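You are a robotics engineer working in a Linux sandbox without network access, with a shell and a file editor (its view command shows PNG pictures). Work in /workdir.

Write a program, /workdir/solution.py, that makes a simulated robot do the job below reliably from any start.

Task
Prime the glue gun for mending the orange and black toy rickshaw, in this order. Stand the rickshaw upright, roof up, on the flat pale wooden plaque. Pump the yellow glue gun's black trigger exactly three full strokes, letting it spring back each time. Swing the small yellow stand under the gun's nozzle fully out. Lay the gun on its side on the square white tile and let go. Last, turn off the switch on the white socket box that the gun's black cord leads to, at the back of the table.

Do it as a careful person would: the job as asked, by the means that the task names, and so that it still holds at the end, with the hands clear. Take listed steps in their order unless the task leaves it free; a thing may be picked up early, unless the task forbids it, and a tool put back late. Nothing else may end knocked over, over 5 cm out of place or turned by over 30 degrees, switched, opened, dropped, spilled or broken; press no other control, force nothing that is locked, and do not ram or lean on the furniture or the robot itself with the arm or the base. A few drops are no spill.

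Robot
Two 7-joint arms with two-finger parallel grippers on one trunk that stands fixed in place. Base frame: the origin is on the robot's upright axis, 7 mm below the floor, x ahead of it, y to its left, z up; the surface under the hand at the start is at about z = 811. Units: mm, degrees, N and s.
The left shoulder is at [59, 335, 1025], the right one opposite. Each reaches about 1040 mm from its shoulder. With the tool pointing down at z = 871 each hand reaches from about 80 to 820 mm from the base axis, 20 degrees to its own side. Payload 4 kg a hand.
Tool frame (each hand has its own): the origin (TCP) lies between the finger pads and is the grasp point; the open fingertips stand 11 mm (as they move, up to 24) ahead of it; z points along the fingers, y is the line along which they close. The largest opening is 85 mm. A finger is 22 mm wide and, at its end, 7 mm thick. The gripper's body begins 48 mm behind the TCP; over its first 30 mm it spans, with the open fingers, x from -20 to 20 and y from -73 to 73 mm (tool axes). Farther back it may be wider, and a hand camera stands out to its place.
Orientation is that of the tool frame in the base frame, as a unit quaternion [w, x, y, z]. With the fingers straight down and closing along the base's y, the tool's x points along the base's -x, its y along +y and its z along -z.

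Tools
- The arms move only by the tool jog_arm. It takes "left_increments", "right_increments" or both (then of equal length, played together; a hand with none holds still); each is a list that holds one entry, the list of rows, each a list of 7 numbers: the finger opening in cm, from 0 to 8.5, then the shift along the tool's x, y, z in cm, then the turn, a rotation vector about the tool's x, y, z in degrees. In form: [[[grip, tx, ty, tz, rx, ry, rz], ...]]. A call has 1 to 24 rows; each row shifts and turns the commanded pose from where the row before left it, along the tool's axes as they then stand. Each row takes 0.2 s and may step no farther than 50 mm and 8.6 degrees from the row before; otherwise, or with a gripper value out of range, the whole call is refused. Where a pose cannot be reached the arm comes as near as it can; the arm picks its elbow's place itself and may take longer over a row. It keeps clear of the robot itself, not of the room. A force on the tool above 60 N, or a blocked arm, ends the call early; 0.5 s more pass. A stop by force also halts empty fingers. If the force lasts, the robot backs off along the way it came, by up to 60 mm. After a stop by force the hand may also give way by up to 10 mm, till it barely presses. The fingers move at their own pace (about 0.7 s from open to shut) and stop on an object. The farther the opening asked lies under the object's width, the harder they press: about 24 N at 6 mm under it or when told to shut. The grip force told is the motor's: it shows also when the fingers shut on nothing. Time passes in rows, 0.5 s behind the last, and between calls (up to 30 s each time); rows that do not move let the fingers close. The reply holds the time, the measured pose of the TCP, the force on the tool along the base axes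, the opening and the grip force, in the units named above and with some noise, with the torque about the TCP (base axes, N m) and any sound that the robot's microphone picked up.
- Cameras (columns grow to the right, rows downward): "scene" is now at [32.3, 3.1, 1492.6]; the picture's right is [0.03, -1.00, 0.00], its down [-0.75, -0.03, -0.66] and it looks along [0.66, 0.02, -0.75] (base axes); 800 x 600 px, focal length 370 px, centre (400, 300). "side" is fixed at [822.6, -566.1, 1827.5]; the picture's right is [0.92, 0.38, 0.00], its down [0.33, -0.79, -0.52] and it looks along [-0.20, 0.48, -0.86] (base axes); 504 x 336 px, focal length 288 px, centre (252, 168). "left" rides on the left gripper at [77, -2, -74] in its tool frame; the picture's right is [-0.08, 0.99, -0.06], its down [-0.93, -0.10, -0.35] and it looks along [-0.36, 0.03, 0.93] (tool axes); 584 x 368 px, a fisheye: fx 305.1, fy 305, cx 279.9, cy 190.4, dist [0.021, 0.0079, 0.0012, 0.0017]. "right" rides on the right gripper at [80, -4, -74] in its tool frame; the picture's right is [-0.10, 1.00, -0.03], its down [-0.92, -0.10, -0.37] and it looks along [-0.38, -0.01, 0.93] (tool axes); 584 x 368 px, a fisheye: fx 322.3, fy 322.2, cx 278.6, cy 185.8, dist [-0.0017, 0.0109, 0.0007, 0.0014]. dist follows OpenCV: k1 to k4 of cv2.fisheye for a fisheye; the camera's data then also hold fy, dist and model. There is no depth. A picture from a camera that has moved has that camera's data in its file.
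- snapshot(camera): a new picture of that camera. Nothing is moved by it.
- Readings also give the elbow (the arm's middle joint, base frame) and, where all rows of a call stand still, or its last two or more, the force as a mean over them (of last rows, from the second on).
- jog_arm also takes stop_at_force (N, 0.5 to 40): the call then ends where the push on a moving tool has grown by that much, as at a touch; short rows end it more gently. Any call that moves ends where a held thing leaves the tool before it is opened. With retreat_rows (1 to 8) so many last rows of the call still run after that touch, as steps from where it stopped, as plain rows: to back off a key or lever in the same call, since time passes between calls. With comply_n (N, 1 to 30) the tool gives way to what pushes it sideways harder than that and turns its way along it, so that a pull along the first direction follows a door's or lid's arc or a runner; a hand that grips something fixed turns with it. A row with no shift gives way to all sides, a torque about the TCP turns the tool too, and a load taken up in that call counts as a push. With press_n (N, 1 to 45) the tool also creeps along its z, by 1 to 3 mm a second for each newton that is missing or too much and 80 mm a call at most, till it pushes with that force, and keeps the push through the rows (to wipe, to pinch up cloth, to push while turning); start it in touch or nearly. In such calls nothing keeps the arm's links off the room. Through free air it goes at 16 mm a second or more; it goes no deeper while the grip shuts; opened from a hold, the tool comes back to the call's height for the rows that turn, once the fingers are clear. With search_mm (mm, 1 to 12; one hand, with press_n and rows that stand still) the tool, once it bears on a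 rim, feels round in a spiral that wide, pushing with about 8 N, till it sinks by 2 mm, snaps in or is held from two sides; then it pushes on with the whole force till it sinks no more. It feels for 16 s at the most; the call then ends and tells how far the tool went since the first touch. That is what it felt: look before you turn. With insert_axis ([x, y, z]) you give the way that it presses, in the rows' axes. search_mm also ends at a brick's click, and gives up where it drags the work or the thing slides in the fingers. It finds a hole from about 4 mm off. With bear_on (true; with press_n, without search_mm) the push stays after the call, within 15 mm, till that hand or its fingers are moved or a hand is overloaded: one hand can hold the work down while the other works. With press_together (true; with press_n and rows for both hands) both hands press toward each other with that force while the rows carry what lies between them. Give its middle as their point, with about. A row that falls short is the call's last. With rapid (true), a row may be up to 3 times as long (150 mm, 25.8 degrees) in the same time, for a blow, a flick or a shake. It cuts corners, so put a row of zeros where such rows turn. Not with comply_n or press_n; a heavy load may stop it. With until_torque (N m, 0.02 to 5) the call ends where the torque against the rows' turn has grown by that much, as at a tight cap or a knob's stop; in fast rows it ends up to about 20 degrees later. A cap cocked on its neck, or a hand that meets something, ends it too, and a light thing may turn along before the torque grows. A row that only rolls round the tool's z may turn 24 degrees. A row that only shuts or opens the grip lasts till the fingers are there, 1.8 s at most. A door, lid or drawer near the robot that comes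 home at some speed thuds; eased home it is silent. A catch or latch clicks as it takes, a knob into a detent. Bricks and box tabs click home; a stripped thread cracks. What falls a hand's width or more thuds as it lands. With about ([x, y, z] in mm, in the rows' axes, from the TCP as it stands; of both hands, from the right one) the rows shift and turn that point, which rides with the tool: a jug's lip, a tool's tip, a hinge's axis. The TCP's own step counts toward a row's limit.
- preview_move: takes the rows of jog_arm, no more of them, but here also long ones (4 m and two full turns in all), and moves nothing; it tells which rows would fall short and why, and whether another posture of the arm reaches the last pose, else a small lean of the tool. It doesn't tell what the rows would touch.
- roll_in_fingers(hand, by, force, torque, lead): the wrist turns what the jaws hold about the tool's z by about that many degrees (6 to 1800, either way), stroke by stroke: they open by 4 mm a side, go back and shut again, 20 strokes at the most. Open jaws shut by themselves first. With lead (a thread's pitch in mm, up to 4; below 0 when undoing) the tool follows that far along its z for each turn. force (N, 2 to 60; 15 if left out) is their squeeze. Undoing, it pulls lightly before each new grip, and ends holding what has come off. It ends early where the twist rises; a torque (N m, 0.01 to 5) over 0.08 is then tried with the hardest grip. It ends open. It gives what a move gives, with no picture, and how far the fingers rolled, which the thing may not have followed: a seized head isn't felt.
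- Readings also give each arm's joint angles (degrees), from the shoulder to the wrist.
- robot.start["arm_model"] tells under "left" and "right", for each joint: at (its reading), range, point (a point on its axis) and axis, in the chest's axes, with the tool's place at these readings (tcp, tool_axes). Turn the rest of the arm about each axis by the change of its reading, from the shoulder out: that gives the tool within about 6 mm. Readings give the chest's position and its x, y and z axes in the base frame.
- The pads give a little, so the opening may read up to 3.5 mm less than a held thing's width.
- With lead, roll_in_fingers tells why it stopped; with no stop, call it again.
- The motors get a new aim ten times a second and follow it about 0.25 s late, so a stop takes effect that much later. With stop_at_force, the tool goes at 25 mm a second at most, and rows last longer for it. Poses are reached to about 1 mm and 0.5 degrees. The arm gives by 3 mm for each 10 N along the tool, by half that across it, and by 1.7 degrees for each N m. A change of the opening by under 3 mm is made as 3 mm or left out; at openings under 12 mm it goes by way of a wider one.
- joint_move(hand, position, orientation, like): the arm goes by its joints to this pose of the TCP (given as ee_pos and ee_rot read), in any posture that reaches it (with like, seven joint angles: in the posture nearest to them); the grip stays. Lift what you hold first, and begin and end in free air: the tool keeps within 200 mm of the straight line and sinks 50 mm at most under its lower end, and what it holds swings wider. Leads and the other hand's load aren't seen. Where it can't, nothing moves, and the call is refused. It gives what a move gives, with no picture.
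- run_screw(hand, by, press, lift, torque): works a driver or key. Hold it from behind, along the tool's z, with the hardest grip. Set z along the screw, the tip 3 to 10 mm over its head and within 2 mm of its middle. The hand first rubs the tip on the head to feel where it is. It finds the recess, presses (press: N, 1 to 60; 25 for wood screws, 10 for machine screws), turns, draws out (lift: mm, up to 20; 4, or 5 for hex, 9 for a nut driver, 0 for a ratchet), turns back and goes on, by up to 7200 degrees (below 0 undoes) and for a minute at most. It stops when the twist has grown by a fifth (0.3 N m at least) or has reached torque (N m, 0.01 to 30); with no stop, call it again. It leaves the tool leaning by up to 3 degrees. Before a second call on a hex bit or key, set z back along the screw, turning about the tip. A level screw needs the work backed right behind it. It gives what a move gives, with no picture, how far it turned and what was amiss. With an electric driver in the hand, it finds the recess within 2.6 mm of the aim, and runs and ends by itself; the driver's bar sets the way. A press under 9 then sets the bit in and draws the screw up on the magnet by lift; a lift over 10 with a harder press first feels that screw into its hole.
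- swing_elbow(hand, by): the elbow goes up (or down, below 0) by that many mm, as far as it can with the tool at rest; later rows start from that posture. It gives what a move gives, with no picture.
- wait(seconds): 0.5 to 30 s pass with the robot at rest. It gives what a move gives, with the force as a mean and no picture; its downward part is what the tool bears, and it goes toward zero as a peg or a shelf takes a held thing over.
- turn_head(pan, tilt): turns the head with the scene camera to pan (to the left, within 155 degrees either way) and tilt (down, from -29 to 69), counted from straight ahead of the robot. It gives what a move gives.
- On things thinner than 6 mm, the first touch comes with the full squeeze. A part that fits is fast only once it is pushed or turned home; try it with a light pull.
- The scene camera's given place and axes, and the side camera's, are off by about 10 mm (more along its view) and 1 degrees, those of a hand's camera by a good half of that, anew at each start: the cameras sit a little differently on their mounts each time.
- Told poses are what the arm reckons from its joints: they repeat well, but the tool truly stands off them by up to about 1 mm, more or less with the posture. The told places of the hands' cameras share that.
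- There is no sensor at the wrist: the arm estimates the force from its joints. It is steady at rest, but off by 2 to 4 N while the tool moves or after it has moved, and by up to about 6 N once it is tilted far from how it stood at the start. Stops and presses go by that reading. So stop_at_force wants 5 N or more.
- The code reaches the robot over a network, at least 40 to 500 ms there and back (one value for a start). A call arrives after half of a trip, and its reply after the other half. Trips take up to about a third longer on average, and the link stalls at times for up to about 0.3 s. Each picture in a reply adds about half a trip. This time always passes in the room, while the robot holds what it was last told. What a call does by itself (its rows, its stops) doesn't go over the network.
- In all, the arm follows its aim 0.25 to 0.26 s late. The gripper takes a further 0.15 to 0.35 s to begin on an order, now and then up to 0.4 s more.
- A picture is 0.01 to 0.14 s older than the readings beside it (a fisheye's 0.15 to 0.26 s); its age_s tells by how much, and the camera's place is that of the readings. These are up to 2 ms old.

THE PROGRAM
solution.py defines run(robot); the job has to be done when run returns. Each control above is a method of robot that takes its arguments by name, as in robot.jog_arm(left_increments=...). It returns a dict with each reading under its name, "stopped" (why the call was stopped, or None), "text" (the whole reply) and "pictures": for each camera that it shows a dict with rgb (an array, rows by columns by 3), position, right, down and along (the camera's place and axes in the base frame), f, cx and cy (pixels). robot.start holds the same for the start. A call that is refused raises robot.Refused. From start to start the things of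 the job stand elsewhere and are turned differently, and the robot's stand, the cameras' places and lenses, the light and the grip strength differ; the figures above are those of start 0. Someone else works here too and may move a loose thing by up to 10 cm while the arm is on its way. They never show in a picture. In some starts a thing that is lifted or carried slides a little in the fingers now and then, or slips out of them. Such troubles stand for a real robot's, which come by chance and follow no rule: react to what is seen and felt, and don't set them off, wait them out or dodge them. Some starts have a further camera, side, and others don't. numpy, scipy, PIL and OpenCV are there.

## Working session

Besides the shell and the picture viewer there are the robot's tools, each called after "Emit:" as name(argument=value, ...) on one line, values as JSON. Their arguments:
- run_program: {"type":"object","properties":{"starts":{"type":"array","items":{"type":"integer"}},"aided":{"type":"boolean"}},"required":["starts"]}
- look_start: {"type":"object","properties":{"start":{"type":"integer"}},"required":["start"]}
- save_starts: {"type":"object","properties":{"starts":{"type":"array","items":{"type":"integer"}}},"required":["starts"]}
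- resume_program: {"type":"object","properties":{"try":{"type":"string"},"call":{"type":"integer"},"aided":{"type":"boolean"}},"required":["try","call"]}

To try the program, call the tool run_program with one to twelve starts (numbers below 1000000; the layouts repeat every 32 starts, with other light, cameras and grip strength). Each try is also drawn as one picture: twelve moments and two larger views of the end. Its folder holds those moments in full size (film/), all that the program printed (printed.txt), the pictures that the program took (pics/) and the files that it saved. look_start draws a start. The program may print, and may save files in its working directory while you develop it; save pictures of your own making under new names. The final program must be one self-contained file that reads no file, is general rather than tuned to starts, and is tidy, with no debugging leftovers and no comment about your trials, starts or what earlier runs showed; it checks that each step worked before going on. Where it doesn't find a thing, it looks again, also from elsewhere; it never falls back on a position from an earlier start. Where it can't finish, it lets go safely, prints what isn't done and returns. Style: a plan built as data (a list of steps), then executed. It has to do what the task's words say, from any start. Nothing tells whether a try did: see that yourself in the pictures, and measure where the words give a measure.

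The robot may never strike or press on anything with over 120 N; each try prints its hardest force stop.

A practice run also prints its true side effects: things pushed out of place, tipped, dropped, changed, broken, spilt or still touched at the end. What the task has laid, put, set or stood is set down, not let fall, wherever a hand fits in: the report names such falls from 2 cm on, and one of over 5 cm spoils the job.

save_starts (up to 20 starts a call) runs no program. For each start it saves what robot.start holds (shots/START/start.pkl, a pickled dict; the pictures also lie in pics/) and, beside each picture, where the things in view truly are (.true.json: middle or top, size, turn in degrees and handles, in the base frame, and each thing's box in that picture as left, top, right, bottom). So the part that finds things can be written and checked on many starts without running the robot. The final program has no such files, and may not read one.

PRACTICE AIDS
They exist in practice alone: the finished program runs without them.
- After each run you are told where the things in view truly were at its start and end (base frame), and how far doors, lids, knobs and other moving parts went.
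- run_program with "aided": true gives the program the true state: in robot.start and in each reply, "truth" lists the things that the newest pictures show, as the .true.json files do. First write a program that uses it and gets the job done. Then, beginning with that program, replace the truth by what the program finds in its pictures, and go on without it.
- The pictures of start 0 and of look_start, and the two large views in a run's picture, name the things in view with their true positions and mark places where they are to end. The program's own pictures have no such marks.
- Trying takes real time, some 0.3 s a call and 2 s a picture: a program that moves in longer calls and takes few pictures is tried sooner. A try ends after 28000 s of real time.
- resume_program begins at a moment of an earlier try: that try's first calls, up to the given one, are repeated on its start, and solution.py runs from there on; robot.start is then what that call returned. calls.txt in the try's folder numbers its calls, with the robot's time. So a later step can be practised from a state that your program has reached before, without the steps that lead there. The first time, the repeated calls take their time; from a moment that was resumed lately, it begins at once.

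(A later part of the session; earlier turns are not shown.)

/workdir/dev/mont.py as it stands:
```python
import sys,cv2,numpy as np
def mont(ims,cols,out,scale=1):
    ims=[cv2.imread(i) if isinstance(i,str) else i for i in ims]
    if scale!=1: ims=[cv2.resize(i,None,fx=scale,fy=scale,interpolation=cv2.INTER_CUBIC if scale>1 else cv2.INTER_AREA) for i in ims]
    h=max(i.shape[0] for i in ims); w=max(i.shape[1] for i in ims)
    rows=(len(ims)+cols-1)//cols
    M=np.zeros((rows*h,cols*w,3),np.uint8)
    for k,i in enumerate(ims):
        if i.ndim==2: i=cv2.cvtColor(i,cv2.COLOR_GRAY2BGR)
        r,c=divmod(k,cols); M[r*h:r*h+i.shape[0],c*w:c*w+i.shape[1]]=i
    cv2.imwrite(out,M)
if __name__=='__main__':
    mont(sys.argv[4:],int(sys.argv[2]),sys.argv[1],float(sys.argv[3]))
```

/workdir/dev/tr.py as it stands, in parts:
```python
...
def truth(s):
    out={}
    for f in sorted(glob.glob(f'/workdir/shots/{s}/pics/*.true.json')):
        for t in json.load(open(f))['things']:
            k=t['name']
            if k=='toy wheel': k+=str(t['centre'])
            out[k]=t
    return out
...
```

View /tmp/m.png

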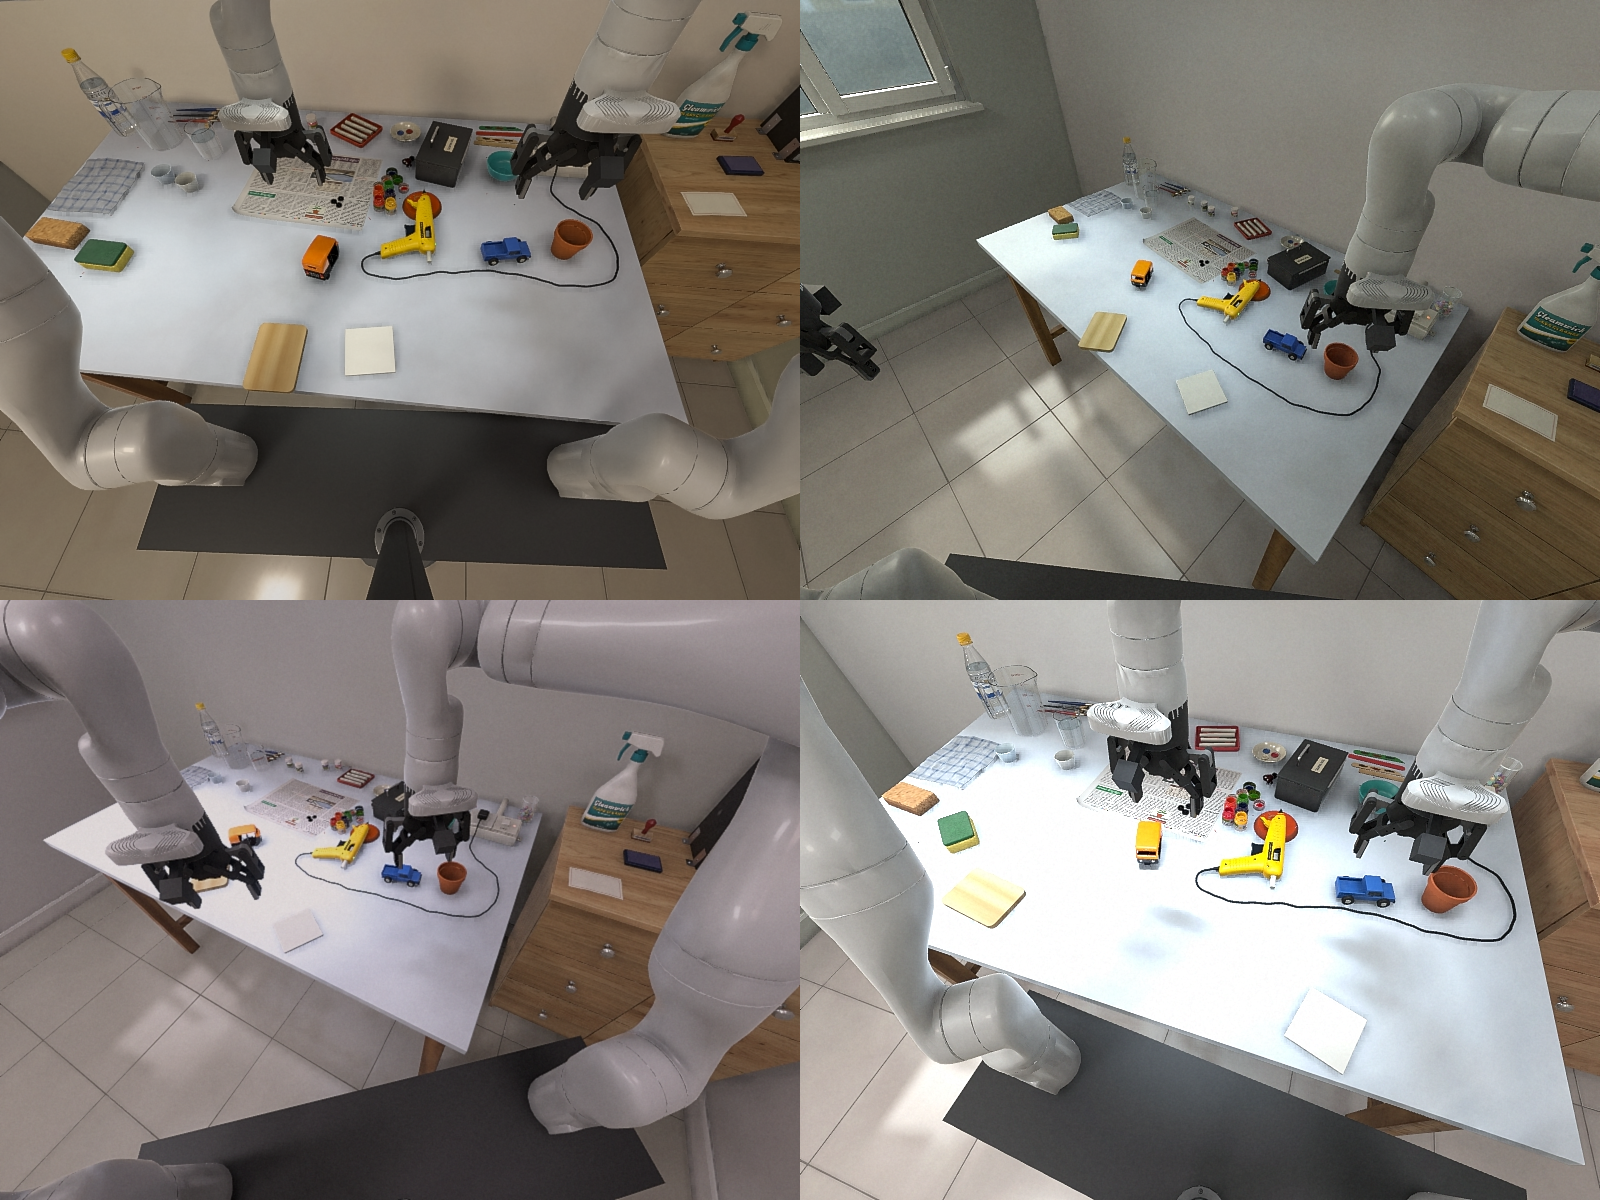

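View /tmp/m2.png

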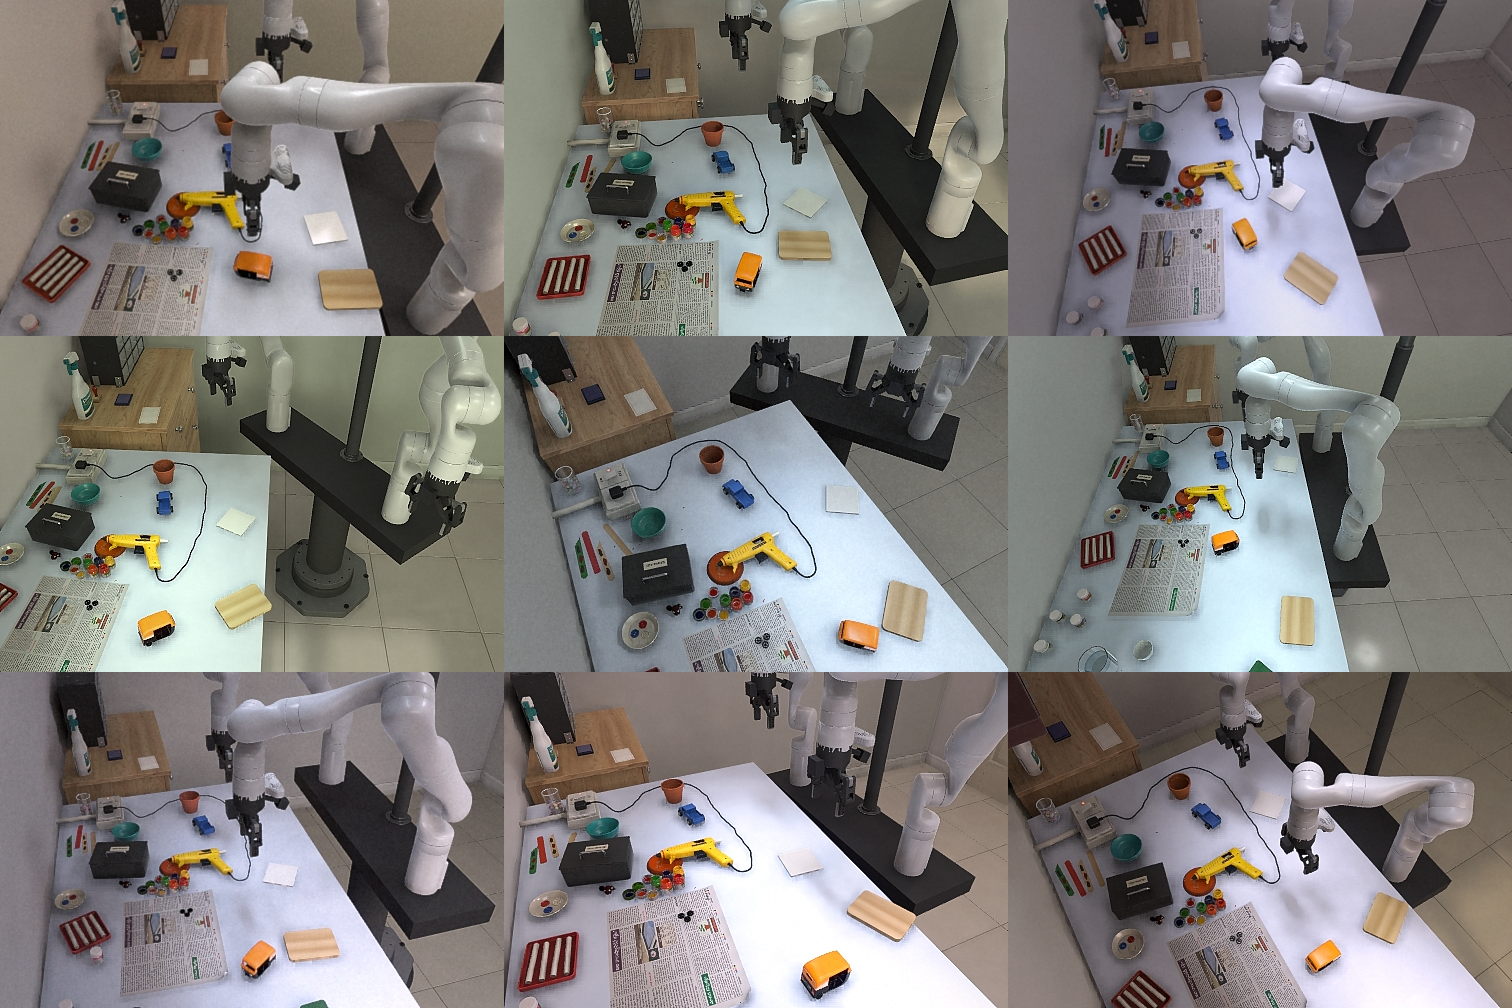

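```bash
cd /workdir && cat > dev/base0.py <<'E'
import numpy as np, cv2, pickle
from scipy.spatial.transform import Rotation as Rot
def quat_R(q): return Rot.from_quat([q[1],q[2],q[3],q[0]]).as_matrix()
def Rz(d): return Rot.from_euler('z',d,degrees=True).as_matrix()
def Ry(d): return Rot.from_euler('y',d,degrees=True).as_matrix()
def Rx(d): return Rot.from_euler('x',d,degrees=True).as_matrix()
DOWN=np.diag([-1.,1,-1])
class B:
    def __init__(s,robot):
        s.r=robot; s.last=robot.start; s.grip={h:min(85,s.last[h+'_width']) for h in('left','right')}; s.n=0
    def pose(s,h): return np.array(s.last[h+'_ee_pos'],float),quat_R(s.last[h+'_ee_rot'])
    def move(s,h,p,R=None,grip=None,step=40,ang=8,still=0,**kw):
        p0,R0=s.pose(h); p=np.array(p,float)
        if R is None: R=R0
        if grip is not None: s.grip[h]=grip
        rv=Rot.from_matrix(R0.T@R).as_rotvec(degrees=True)
        n=max(1,int(np.ceil(max(np.linalg.norm(p-p0)/step,np.linalg.norm(rv)/ang))))
        rows=[];Rc=R0
        for i in range(n):
            rows.append([s.grip[h]/10,*(Rc.T@(p-p0)/n/10),*(rv/n)])
            Rc=Rc@Rot.from_rotvec(rv/n,degrees=True).as_matrix()
        rows+=[[s.grip[h]/10,0,0,0,0,0,0]]*still
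        for i in range(0,len(rows),24):
            s.last=s.r.jog_arm(**{h+'_increments':[[[float(x) for x in r] for r in rows[i:i+24]]]},**kw)
            if s.last['stopped']: print('STOP',s.last['stopped']); break
        q,Q=s.pose(h)
        print('move',h,p.round(1),'err',(q-p).round(1),round(np.degrees(Rot.from_matrix(Q.T@R).magnitude()),1),'F',s.last[h+'_ft_force'],'w',s.last[h+'_width'],s.last[h+'_grip_force'],'t',s.last['time'],list(s.last.get('pictures',{})))
        return s.last
    def snap(s,c,name=None):
        r=s.r.snapshot(camera=c); s.n+=1
        pickle.dump(r,open(f'{name or "s%02d"%s.n}_{c}.pkl','wb'))
        return r
    def look(s,h,target,dist,az,el,roll=0):
        """camera looks at target from azimuth az (direction of view), el down angle"""
        pic=s.r.start['pictures'][h]; p0=np.array(s.r.start[h+'_ee_pos']);R0=quat_R(s.r.start[h+'_ee_rot'])
        c=R0.T@(pic['position']-p0)
        R=Rz(az)@Ry(-(90-el))@DOWN@Rz(roll)
        p=np.array(target)-dist*R[:,2]-R@c
        s.move(h,p,R)
        return s.snap(h)
def T(r,name):
    for t in r['truth']:
        if t['name']==name: return t
E
cat dev/base0.py > solution.py; cat >> solution.py <<'E'
def run(robot):
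    b=B(robot); st=robot.start
    print(type(st['truth']), st['truth'])
    if isinstance(st['truth'],dict): st['truth']=st['truth']['things']
    rk=np.array(T(st,'toy rickshaw')['centre']); g=np.array(T(st,'glue gun')['centre']); sw=np.array(T(st,'socket switch')['centre'])
    sd=np.array(T(st,'glue gun stand')['centre']); tg=np.array(T(st,'glue gun trigger')['centre'])
    r=b.look('left',rk,220,0,90); print(r['text']); print(b.last['text']); print(r.keys())
    b.look('left',rk,170,0,90)
    b.look('left',rk,190,30,50)
    b.look('left',rk,190,-60,50)
    b.look('left',rk,250,0,90)
    b.look('right',g,260,0,90)
    b.look('right',g,180,0,90)
    b.look('right',tg,140,0,90)
    b.look('right',sd,200,0,90)
    b.look('right',sd,200,90,90)
    b.look('right',sd,140,90,90)
    b.look('right',sd,170,90,55)
    b.look('right',g,260,0,90)
    b.move('right',[650,-300,1100],DOWN)
    b.look('right',sw,330,0,55)
    b.look('right',sw,230,0,55)
    b.snap('scene')
    b.look('left',g,260,-75,70)
    b.look('left',sd,170,-75,55)
    b.look('left',tg,170,-75,55)
    b.snap('scene');b.snap('side')
E
```

```text
(no output)
```

Emit:
run_program(starts=[0], aided=true)

```text
start 0: the program ran to its end; ended at 49 s after 40 calls; force stops 0; side effects: none; picture: runs/003_start0/film.png
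truly, at the start (base frame, mm): toy rickshaw middle [487.0, 342.0, 843.0], turned -59.0 degrees; wooden plaque middle [352.0, 324.0, 817.0], turned 94.0 degrees; glue gun trigger middle [606.0, 36.0, 833.0], slid to -0.0 (shut 0.0, open 15.0); glue gun stand middle [689.0, 42.0, 843.0], turned to 0.0 degrees (shut 0.0, open 80.0); glue gun middle [620.0, 55.0, 834.0], turned 14.0 degrees; ceramic tile middle [315.0, -137.0, 815.0], turned -40.0 degrees; socket switch middle [973.0, -398.0, 864.0], turned to 10.0 degrees (shut -10.0, open 10.0); rear axle middle [583.0, -174.0, 824.0], turned to 0.0 degrees (shut 0.0, open 360.0); toy truck middle [595.0, -209.0, 838.0], turned -72.0 degrees; toy wheel middle [448.0, 360.0, 820.0], turned -70.0 degrees; front axle middle [606.0, -242.0, 824.0], turned to 0.0 degrees (shut 0.0, open 360.0); glue gun cord middle [621.0, -250.0, 818.0]; red paint jar middle [684.0, 137.0, 831.0], turned -112.0 degrees; yellow paint jar middle [679.0, 104.0, 831.0], turned -144.0 degrees; toy wheel middle [670.0, 249.0, 814.0], turned -84.0 degrees; toy wheel middle [681.0, 268.0, 814.0], turned -59.0 degrees
truly, at the end (base frame, mm): toy rickshaw middle [487.0, 342.0, 843.0], turned -59.0 degrees; wooden plaque middle [352.0, 324.0, 817.0], turned 94.0 degrees; glue gun trigger middle [606.0, 36.0, 833.0], slid to -0.0 (shut 0.0, open 15.0); glue gun stand middle [689.0, 42.0, 843.0], turned to 0.0 degrees (shut 0.0, open 80.0); glue gun middle [620.0, 55.0, 834.0], turned 14.0 degrees; ceramic tile middle [315.0, -137.0, 815.0], turned -40.0 degrees; socket switch middle [973.0, -398.0, 864.0], turned to 10.0 degrees (shut -10.0, open 10.0); yellow paint jar middle [679.0, 104.0, 831.0], turned -144.0 degrees; red paint jar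 middle [684.0, 137.0, 831.0], turned -112.0 degrees; blue paint jar middle [713.0, 113.0, 831.0], turned -154.0 degrees; orange paint jar middle [719.0, 147.0, 831.0], turned -119.0 degrees; green paint jar middle [744.0, 124.0, 831.0], turned -146.0 degrees; clay saucer middle [714.0, 23.0, 818.0], turned -84.0 degrees; toy wheel middle [670.0, 249.0, 814.0], turned -84.0 degrees; yellow paint jar cap middle [759.0, 156.0, 818.0], turned -84.0 degrees; glue gun plug middle [955.0, -317.0, 862.0], turned -84.0 degrees
truly, parts that move: glue gun trigger slides from 0 (shut) to 15 (open) mm: -0 at the start, -0 to -0 on the way, -0 at the end; glue gun stand turns from 0 (shut) to 80 (open) degrees: 0 at the start, 0 to 0 on the way, 0 at the end; socket switch turns from -10 (shut) to 10 (open) degrees: 10 at the start, 10 to 10 on the way, 10 at the end; rear axle turns from 0 (shut) to 360 (open) degrees: 0 at the start, 0 to 0 on the way, 0 at the end; front axle turns from 0 (shut) to 360 (open) degrees: 0 at the start, 0 to 0 on the way, 0 at the end
.0]
left_torque: [-0.45, 0.27, 0.12]
left_width: 85.2
left_grip_force: 0.0
left_joint angles: [-24.8, 34.7, -40.9, 77.0, 22.4, 76.5, 163.7]
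left_elbow: [270.9, 435.0, 1373.2]
right_ee_pos: [444.0, -118.3, 1070.1]
right_ee_rot: [0.0, 0.0, 1.0, 0.001]
right_ft_force: [0.1, -0.2, -0.3]
right_torque: [0.0, 0.03, -0.1]
right_width: 85.2
right_grip_force: 0.0
right_joint angles: [11.0, 19.7, -25.6, 80.1, 8.4, 82.0, 143.5]
right_elbow: [198.0, -309.0, 1422.0]
left joints allow a turn about the tool's z of: [40.0, -360.0]
chest position: [-0.1, 0.2, 1024.6]
chest axes: [[1.0, 0.0, 0.0], [0.0, 1.0, 0.0], [0.0, 0.0, 1.0]]
head pan, tilt: [2.0, 48.6]
dict_keys(['stopped', 'text', 'taken', 'truth', 'pictures'])
move left [563.8 344.3 942. ] err [ 0.3  1.7 -1.3] 0.2 F [-0.6, -1.1, 1.1] w 85.2 0.0 t 4.8 []
move left [470.6 335.2 983.5] err [ 0.  -0.6  0.5] 0.3 F [-0.4, 2.2, 1.1] w 85.2 0.1 t 7.6 []
move left [480.2 358.4 983.5] err [-1.4 -1.7 -0.3] 2.0 F [0.0, 2.1, 2.3] w 85.2 0.0 t 14.7 []
move left [ 563.8  344.3 1022. ] err [0.3 1.  1. ] 0.3 F [-0.1, -0.4, 1.0] w 85.2 0.0 t 17.6 []
move right [ 700.3   59.  1020.2] err [-72.1 -49.   14. ] 0.1 F [-0.4, -0.5, 0.9] w 85.2 0.1 t 20.5 []
move right [700.3  59.  940.2] err [-70.2 -48.   90.7] 0.2 F [-0.1, -0.3, 0.7] w 85.2 0.0 t 21.7 []
move right [686.3  40.  899.2] err [-29.2 -15.5  64.5] 0.5 F [-1.4, -0.5, 0.7] w 85.2 0.0 t 24.6 []
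move right [769.3  46.  969.2] err [-110.8  -21.1   -5.4] 0.7 F [-1.6, -0.3, 0.7] w 85.2 0.0 t 26.3 []
move right [685.  122.3 969.2] err [-27.2 -93.9  -5.3] 86.2 F [-0.4, -0.2, 0.2] w 85.2 0.1 t 27.8 []
move right [685.  122.3 909.2] err [-26.2 -90.1  51. ] 81.9 F [-0.7, -1.1, 0.7] w 85.2 0.1 t 29.4 []
move right [685.   52.6 967.9] err [-12.5 -10.   -4.4] 40.8 F [-0.7, 0.1, 1.4] w 85.2 0.1 t 32.9 []
move right [ 700.3   59.  1020.2] err [-13.9  -8.2 -26.7] 26.4 F [-0.5, -0.3, -0.1] w 85.2 0.0 t 35.1 []
move right [ 650. -300. 1100.] err [-1.5 -0.4  0.1] 0.3 F [-0.3, 1.7, 0.4] w 85.2 0.1 t 38.3 []
move right [ 891.8 -394.  1119.9] err [-59.   24.4  -6.4] 7.9 F [-0.2, 0.1, 2.7] w 85.2 0.0 t 41.1 []
move right [ 949.2 -394.  1038. ] err [-99.   19.8  62. ] 6.5 F [-1.1, 0.6, 2.0] w 85.2 0.1 t 42.4 []
move left [ 624.2   48.3 1037.9] err [-14.6  68.2  -4.1] 17.9 F [-0.7, -2.0, 2.8] w 85.2 0.1 t 45.9 []
move left [692.8  36.7 968.2] err [-81.9  79.5  64.4] 25.8 F [-1.4, -1.2, 1.4] w 85.2 0.0 t 47.1 []
move left [609.8  30.7 958.2] err [ 0.5 78.8 66.9] 23.9 F [0.2, -0.5, 1.3] w 85.2 0.2 t 48.3 []
```

```bash
cd /workdir && ls runs/003_start0 runs/003_start0/pics; cut -c1-300 runs/003_start0/printed.txt | head -20; cut -c1-300 runs/003_start0/calls.txt | head -50
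```

```text
runs/003_start0:
calls.txt
film
film.png
pics
printed.txt
s01_left.pkl
s02_left.pkl
s03_left.pkl
s04_left.pkl
s05_left.pkl
s06_right.pkl
s07_right.pkl
s08_right.pkl
s09_right.pkl
s10_right.pkl
s11_right.pkl
s12_right.pkl
s13_right.pkl
s14_right.pkl
s15_right.pkl
s16_scene.pkl
s17_left.pkl
s18_left.pkl
s19_left.pkl
s20_scene.pkl
s21_side.pkl
solution.py

runs/003_start0/pics:
000_left.json
000_left.png
000_right.json
000_right.png
000_scene.json
000_scene.png
000_side.json
000_side.png
002_left.json
002_left.png
004_left.json
004_left.png
007_left.json
007_left.png
010_left.json
010_left.png
012_left.json
012_left.png
015_right.json
015_right.png
017_right.json
017_right.png
019_right.json
019_right.png
022_right.json
022_right.png
024_right.json
024_right.png
026_right.json
026_right.png
029_right.json
029_right.png
031_right.json
031_right.png
035_right.json
035_right.png
037_right.json
037_right.png
038_scene.json
038_scene.png
040_left.json
040_left.png
042_left.json
042_left.png
045_left.json
045_left.png
046_scene.json
046_scene.png
047_side.json
047_side.png
<class 'list'> [{'name': 'toy rickshaw', 'centre': [487.0, 342.0, 843.0], 'size': [99.0, 53.0, 66.0], 'yaw': -59.0, 'tilt': 5, 'foot_top_z': [805.0, 880.0]}, {'name': 'wooden plaque', 'centre': [352.0, 324.0, 817.0], 'size': [148.0, 106.0, 13.0], 'yaw': 94.0, 'tilt': 0, 'foot_top_z': [811.0, 824.0]}
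move left [563.8 344.3 992. ] err [-0.4 -1.   0.9] 0.2 F [0.3, 1.9, 2.0] w 85.2 0.0 t 2.6 []
taken
time: 2.6
left_ee_pos: [563.4, 343.3, 992.9]
left_ee_rot: [0.0, -0.001, 1.0, -0.001]
left_ft_force: [0.3, 1.9, 2.0]
left_torque: [-0.45, 0.27, 0.12]
left_width: 85.2
left_grip_force: 0.0
left_joint angles: [-24.8, 34.7, -40.9, 77.0, 22.4, 76.5, 163.7]
left_elbow: [270.9, 435.0, 1373.2]
right_ee_pos: [444.0, -118.3, 1070.1]
right_ee_rot: [0.0, 0.0, 1.0, 0.001]
right_ft_force: [0.1, -0.2, -0.3]
right_torque: [0.0, 0.03, -0.1]
right_width: 85.2
right_grip_force: 0.0
right_joint angles: [11.0, 19.7, -25.6, 80.1, 8.4, 82.0, 143.5]
right_elbow: [198.0, -309.0, 1422.0]
1 2.6 s jog_arm
2 2.8 s snapshot
3 4.8 s jog_arm
4 5.0 s snapshot
5 7.6 s jog_arm
6 7.8 s snapshot
7 14.7 s jog_arm
8 14.9 s snapshot
9 17.6 s jog_arm
10 17.8 s snapshot
11 20.5 s jog_arm
12 20.7 s snapshot
13 21.7 s jog_arm
14 21.9 s snapshot
15 24.6 s jog_arm
16 25.0 s snapshot
17 26.3 s jog_arm
18 26.5 s snapshot
19 27.8 s jog_arm
20 28.0 s snapshot
21 29.4 s jog_arm
22 29.6 s snapshot
23 32.9 s jog_arm
24 33.1 s snapshot
25 35.1 s jog_arm
26 35.3 s snapshot
27 38.3 s jog_arm
28 41.1 s jog_arm
29 41.3 s snapshot
30 42.4 s jog_arm
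31 42.6 s snapshot
32 43.0 s snapshot
33 45.9 s jog_arm
34 46.1 s snapshot
35 47.1 s jog_arm
36 47.3 s snapshot
37 48.3 s jog_arm
38 48.5 s snapshot
39 48.8 s snapshot
40 49.1 s snapshot
```

View /workdir/runs/003_start0/film.png

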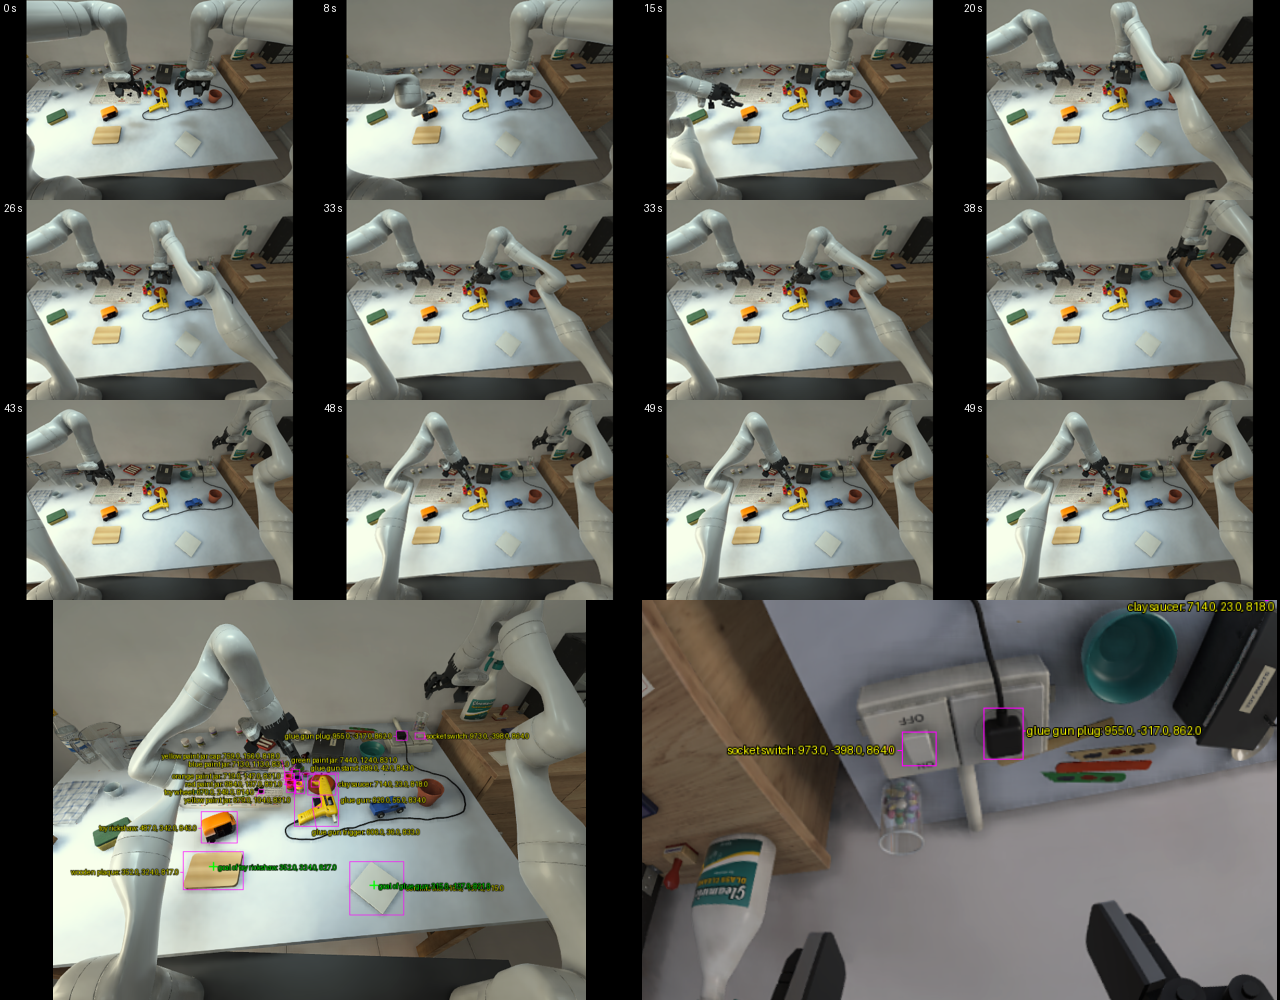

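```bash
cd /workdir/runs/003_start0/pics && python3 /workdir/dev/mont.py /tmp/m.png 2 1.5 004_left.png 007_left.png 010_left.png 019_right.png 029_right.png 042_left.png; grep -v "^left_\|^right_\|^chest\|^head" ../printed.txt | cut -c1-200 | head -12
```

```text
<class 'list'> [{'name': 'toy rickshaw', 'centre': [487.0, 342.0, 843.0], 'size': [99.0, 53.0, 66.0], 'yaw': -59.0, 'tilt': 5, 'foot_top_z': [805.0, 880.0]}, {'name': 'wooden plaque', 'centre': [352.0
move left [563.8 344.3 992. ] err [-0.4 -1.   0.9] 0.2 F [0.3, 1.9, 2.0] w 85.2 0.0 t 2.6 []
taken
time: 2.6
left joints allow a turn about the tool's z of: [40.0, -360.0]
dict_keys(['stopped', 'text', 'taken', 'truth', 'pictures'])
move left [563.8 344.3 942. ] err [ 0.3  1.7 -1.3] 0.2 F [-0.6, -1.1, 1.1] w 85.2 0.0 t 4.8 []
move left [470.6 335.2 983.5] err [ 0.  -0.6  0.5] 0.3 F [-0.4, 2.2, 1.1] w 85.2 0.1 t 7.6 []
move left [480.2 358.4 983.5] err [-1.4 -1.7 -0.3] 2.0 F [0.0, 2.1, 2.3] w 85.2 0.0 t 14.7 []
move left [ 563.8  344.3 1022. ] err [0.3 1.  1. ] 0.3 F [-0.1, -0.4, 1.0] w 85.2 0.0 t 17.6 []
move right [ 700.3   59.  1020.2] err [-72.1 -49.   14. ] 0.1 F [-0.4, -0.5, 0.9] w 85.2 0.1 t 20.5 []
move right [700.3  59.  940.2] err [-70.2 -48.   90.7] 0.2 F [-0.1, -0.3, 0.7] w 85.2 0.0 t 21.7 []
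```

View /tmp/m.png

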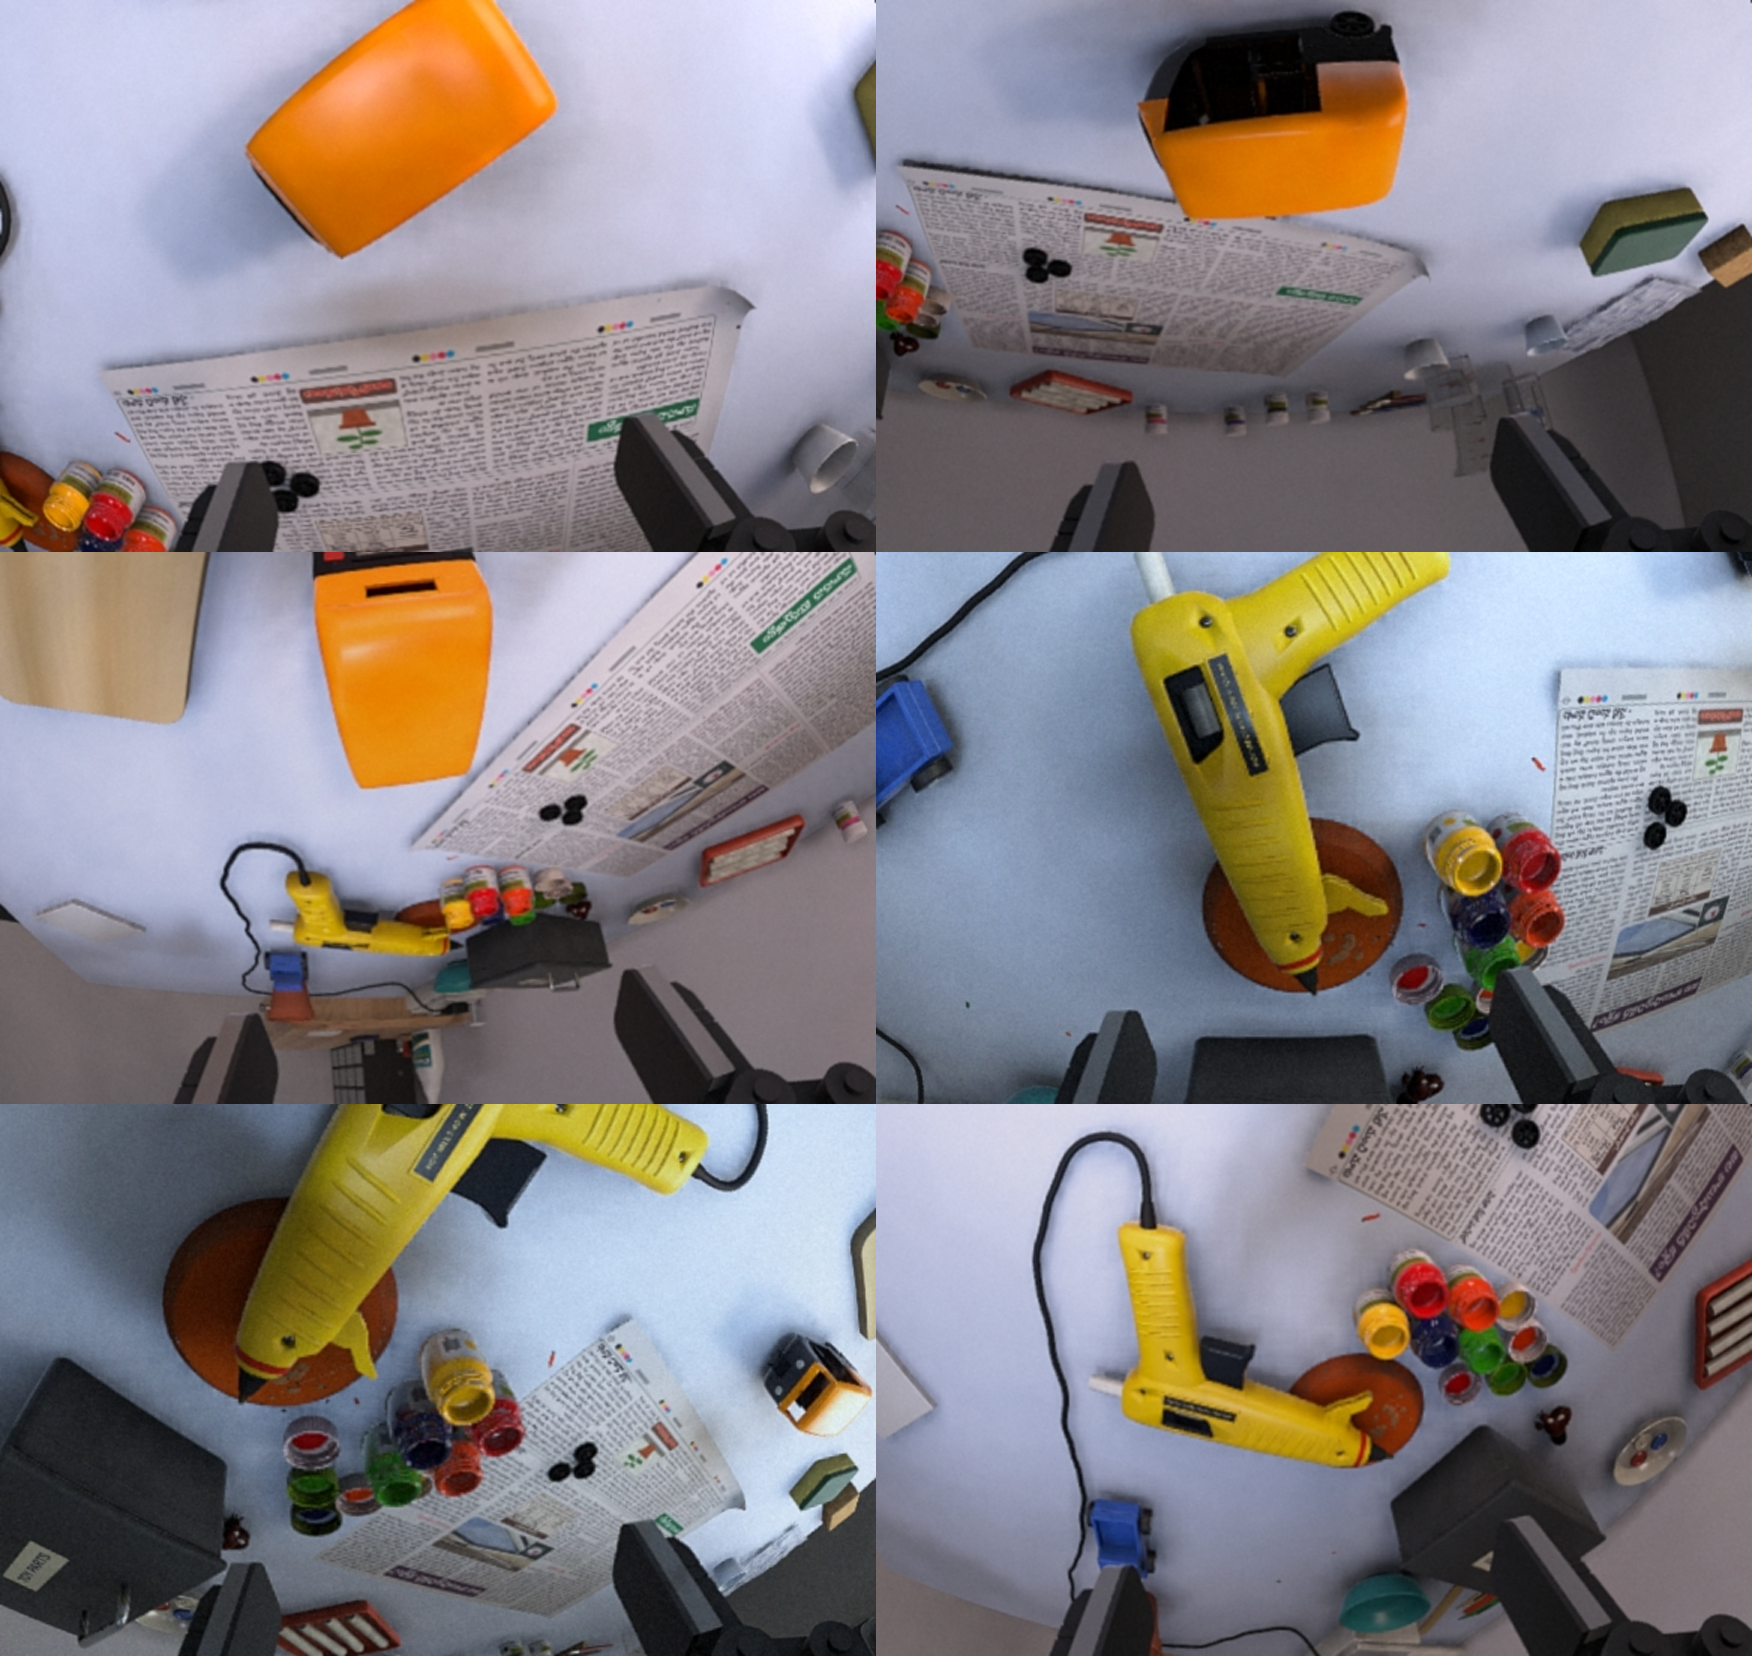

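```bash
cd /workdir && cat > dev/cam.py <<'E'
import numpy as np, cv2, json, pickle
def load(path):
    p=json.load(open(path.replace('.png','.json')))
    p={k:(np.array(v) if isinstance(v,list) else v) for k,v in p.items()}
    p['rgb']=cv2.imread(path)[...,::-1].copy(); return p
def project(pic,P):
    d=np.asarray(P,float)-pic['position']
    x,y,z=d@pic['right'],d@pic['down'],d@pic['along']
    if pic.get('model')=='fisheye':
        r=np.hypot(x,y)+1e-9; t=np.arctan2(r,z); k=pic['dist']; t2=t*t
        s=t*(1+t2*(k[0]+t2*(k[1]+t2*(k[2]+t2*k[3]))))/r
    else: s=1/np.maximum(z,1e-3)
    return np.stack([pic['cx']+pic['f']*x*s,pic['cy']+pic.get('fy',pic['f'])*y*s],-1)
def rect(pic,o,ex,ey,xr,yr,res):
    xs=np.arange(xr[0],xr[1],1/res); ys=np.arange(yr[1],yr[0],-1/res)
    X,Y=np.meshgrid(xs,ys)
    P=np.array(o)+X[...,None]*ex+Y[...,None]*ey
    uv=project(pic,P).astype(np.float32)
    return cv2.remap(pic['rgb'],uv[...,0],uv[...,1],cv2.INTER_CUBIC)[...,::-1].copy()
def grid(im,xr,yr,res,step=10):
    o=im.copy()
    for x in range(int(np.ceil(xr[0]/step))*step,int(xr[1]),step):
        u=int((x-xr[0])*res); cv2.line(o,(u,0),(u,im.shape[0]),(255,0,0) if x%50 else (0,0,255),1)
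    for y in range(int(np.ceil(yr[0]/step))*step,int(yr[1]),step):
        v=int((yr[1]-y)*res); cv2.line(o,(0,v),(im.shape[1],v),(255,0,0) if y%50 else (0,0,255),1)
    o=cv2.addWeighted(im,.7,o,.3,0)
    for x in range(int(np.ceil(xr[0]/step/2))*step*2,int(xr[1]),step*2):
        cv2.putText(o,str(x),(int((x-xr[0])*res)-8,12),0,.4,(0,255,0),1)
    for y in range(int(np.ceil(yr[0]/step/2))*step*2,int(yr[1]),step*2):
        cv2.putText(o,str(y),(0,int((yr[1]-y)*res)+4),0,.4,(0,255,0),1)
    return o
E
cat > /tmp/a.py <<'E'
import sys; sys.path.insert(0,'/workdir/dev')
from cam import *; from mont import mont; from tr import truth
import numpy as np
# gun frame statistics
for s in range(22):
    T=truth(s); g=T['glue gun']; 
    ex=-np.array(T['glue gun trigger']['axis']); ez=np.array(T['glue gun stand']['axis']); ex/=np.linalg.norm(ex); ez-=ex*(ex@ez); ez/=np.linalg.norm(ez); ey=np.cross(ez,ex)
    R=np.c_[ex,ey,ez]; c=np.array(g['centre']); k=g['size'][0]/223
    f=lambda p:((np.array(p)-c)@R/k).round(1)
    tz=T['ceramic tile']['foot_top_z'][0]
    a=np.radians(g['yaw']); Rw=np.array([[np.cos(a),-np.sin(a),0],[np.sin(a),np.cos(a),0],[0,0,1]])
    sw=T.get('socket switch')
    w=lambda p:((np.array(p)-[c[0],c[1],tz])@Rw/k).round(0)
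    print(s,round(k,3),tz,round((tz-7)/k),g['yaw'],f(T['glue gun trigger']['handles'][0]),f(T['glue gun stand']['pivot']),f(T['glue gun stand']['centre']),round((c[2]-tz)/k,1),(ez@Rw).round(3),sw and w(sw['pivot']),w(T['toy rickshaw']['centre'])[:2],w(T['wooden plaque']['centre'])[:2],w(T['ceramic tile']['centre'])[:2])
ex=np.array([0.965,0.24,0.118]);ex/=np.linalg.norm(ex); ez=np.array([-0.12,0,0.99]); ez-=ex*(ex@ez); ez/=np.linalg.norm(ez); ey=np.cross(ez,ex)
ims=[]
for n in ['015_right','019_right','031_right','042_left']:
    p=load(f'/workdir/runs/003_start0/pics/{n}.png')
    print(n,p['position'])
    ims.append(grid(rect(p,[620,55,834],ex,ey,(-125,125),(-85,95),3.6),(-125,125),(-85,95),3.6))
mont(ims,2,'/tmp/m.png')
E
python3 /tmp/a.py
```

```text
0 1.0 811.0 804 14.0 [ -5.5 -14.1   0.3] [ 59.8 -39.4  -0.3] [ 64.5 -29.2   0.5] 23.0 [-0.119  0.029  0.992] [ 232. -525.   50.] [-60. 311.] [-195.  326.] [-342. -113.]
1 0.991 791.0 791 4.0 [ -5.8 -13.8   0.3] [ 59.8 -39.   -0.2] [ 64.5 -28.1  -0.4] 23.2 [-0.12   0.028  0.992] [ 231. -526.   49.] [-99. 202.] [-339.  286.] [-333.   89.]
2 0.915 726.0 786 1.0 [ -5.6 -14.2   0.4] [ 60.4 -38.9   0.7] [ 64.8 -28.    0.4] 23.0 [-0.12   0.022  0.993] [ 231. -523.   49.] [-46. 272.] [-233.  193.] [-301.   16.]
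3 0.991 786.0 786 3.0 [ -4.8 -13.9   0.2] [ 59.8 -39.   -0.2] [ 64.5 -28.1  -0.4] 23.2 [-0.12   0.026  0.992] [ 237. -522.   49.] [-101.  335.] [-257.  519.] [-354.  -92.]
4 0.919 733.0 790 1.0 [ -5.7 -13.    0.4] [ 60.8 -38.2   0.5] [ 64.2 -28.5   0.3] 22.8 [-0.12   0.022  0.992] [ 236. -523.   50.] [-90. 511.] [-324.  331.] [-355. -208.]
5 0.915 731.0 791 11.0 [ -5.9 -13.3   0.4] [ 59.7 -39.5   0.6] [ 64.2 -28.1   0.4] 23.0 [-0.121  0.023  0.992] [ 236. -522.   50.] [-93. 348.] [-317.  459.] [-351.  143.]
6 1.013 822.0 804 11.0 [ -5.8 -12.9  -0.6] [ 60.1 -38.5  -0.3] [ 64.2 -28.2  -0.5] 23.7 [-0.121  0.023  0.992] [ 239. -520.   49.] [-53. 246.] [-220.  432.] [-245.  123.]
7 0.901 725.0 797 3.0 [ -5.3 -14.1   0.3] [ 60.4 -39.2  -0.6] [ 64.3 -28.3  -0.7] 23.3 [-0.12   0.026  0.992] [ 239. -522.   50.] [-21. 391.] [-285.  280.] [-339.   -2.]
8 0.924 746.0 800 -31.0 [ -5.7 -13.6   0.4] [ 59.5 -39.2   0.6] [ 64.4 -28.6   0.3] 22.7 [-0.12   0.022  0.993] [ 233. -523.   50.] [-103.  292.] [-352.  219.] [-347. -144.]
9 0.888 711.0 793 13.0 [ -4.6 -14.   -1. ] [ 60.8 -38.6  -0.5] [ 64.5 -27.9  -0.6] 23.7 [-0.12   0.027  0.992] [ 239. -521.   50.] [-70. 216.] [-110.  456.] [-342. -203.]
10 0.991 806.0 806 -31.0 [ -4.8 -13.5   0.3] [ 60.6 -39.3  -0.1] [ 64.8 -28.6   0.7] 23.2 [-0.12   0.022  0.993] [ 237. -523.   50.] [-97. 312.] [-260.  330.] [-362.  -47.]
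11 0.892 714.0 792 12.0 [ -5.1 -13.8   0.3] [ 61.1 -38.8  -0.5] [ 64.6 -28.1   0.5] 23.5 [-0.12   0.025  0.992] [ 235. -524.   50.] [-48. 378.] [-172.  534.] [-348.   30.]
12 0.87 708.0 806 7.0 [ -5.2 -14.4   0.3] [ 60.7 -38.6  -0.1] [ 65.3 -28.7  -0.5] 23.0 [-0.119  0.025  0.993] [ 237. -524.   49.] [-73. 546.] [-283.  193.] [-315.  -38.]
13 1.013 819.0 801 10.0 [ -5.2 -13.1   0.4] [ 60.  -38.4  -0.1] [ 63.7 -28.   -0.3] 23.7 [-0.12   0.021  0.993] [ 234. -522.   50.] [-54. 229.] [-242.  547.] [-388. -171.]
14 0.874 706.0 799 9.0 [ -4.5 -14.4   0.1] [ 60.5 -39.3  -0.4] [ 64.4 -28.3  -0.5] 22.9 [-0.12   0.029  0.992] [ 233. -523.   49.] [-48. 378.] [-270.  314.] [-341.   25.]
15 0.91 725.0 789 9.0 [ -5.3 -12.5   0.3] [ 60.  -38.7   0.5] [ 65.  -28.3   0.2] 23.1 [-0.12   0.029  0.992] [ 238. -523.   49.] [-74. 298.] [-293.  213.] [-296. -212.]
16 0.883 706.0 791 10.0 [ -5.8 -12.8  -0.7] [ 60.4 -39.1  -0.1] [ 64.5 -28.3  -0.4] 23.8 [-0.12   0.021  0.993] [ 233. -524.   50.] [-38. 310.] [-232.  406.] [-307.  -90.]
17 0.883 709.0 795 7.0 [ -5.3 -14.2   0.3] [ 60.5 -38.8  -0.4] [ 64.  -29.   -0.5] 23.8 [-0.121  0.025  0.992] [ 238. -520.   50.] [-18. 465.] [-192.  451.] [-246.  129.]
18 1.0 798.0 791 4.0 [ -4.9 -13.7   0.2] [ 59.9 -39.3  -0.3] [ 64.8 -28.6   0.4] 23.0 [-0.12   0.028  0.992] [ 234. -525.   50.] [-83. 517.] [-325.  443.] [-274.  158.]
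19 0.973 775.0 789 5.0 [ -5.3 -12.9   0.4] [ 60.  -38.4   0.2] [ 64.  -28.5  -0. ] 23.6 [-0.12   0.02   0.993] [ 234. -522.   50.] [-157.  209.] [-300.  211.] [-305.   39.]
20 1.018 821.0 800 9.0 [ -5.2 -14.1  -0.8] [ 60.1 -38.9  -0.5] [ 64.7 -28.7  -0.7] 23.6 [-0.12   0.029  0.992] [ 233. -523.   50.] [-43. 396.] [-293.  424.] [-297. -155.]
21 0.991 802.0 802 13.0 [ -5.4 -14.3   0.3] [ 60.7 -39.2  -0.3] [ 64.2 -28.6  -0.4] 23.2 [-0.12   0.027  0.992] [ 239. -521.   49.] [-71. 292.] [-145.  455.] [-377. -156.]
015_right [ 548.1    5.8 1107.7]
019_right [ 576.3   20.5 1036.6]
031_right [ 608.     3.9 1053.1]
042_left [ 560.5  194.8 1080.3]
```

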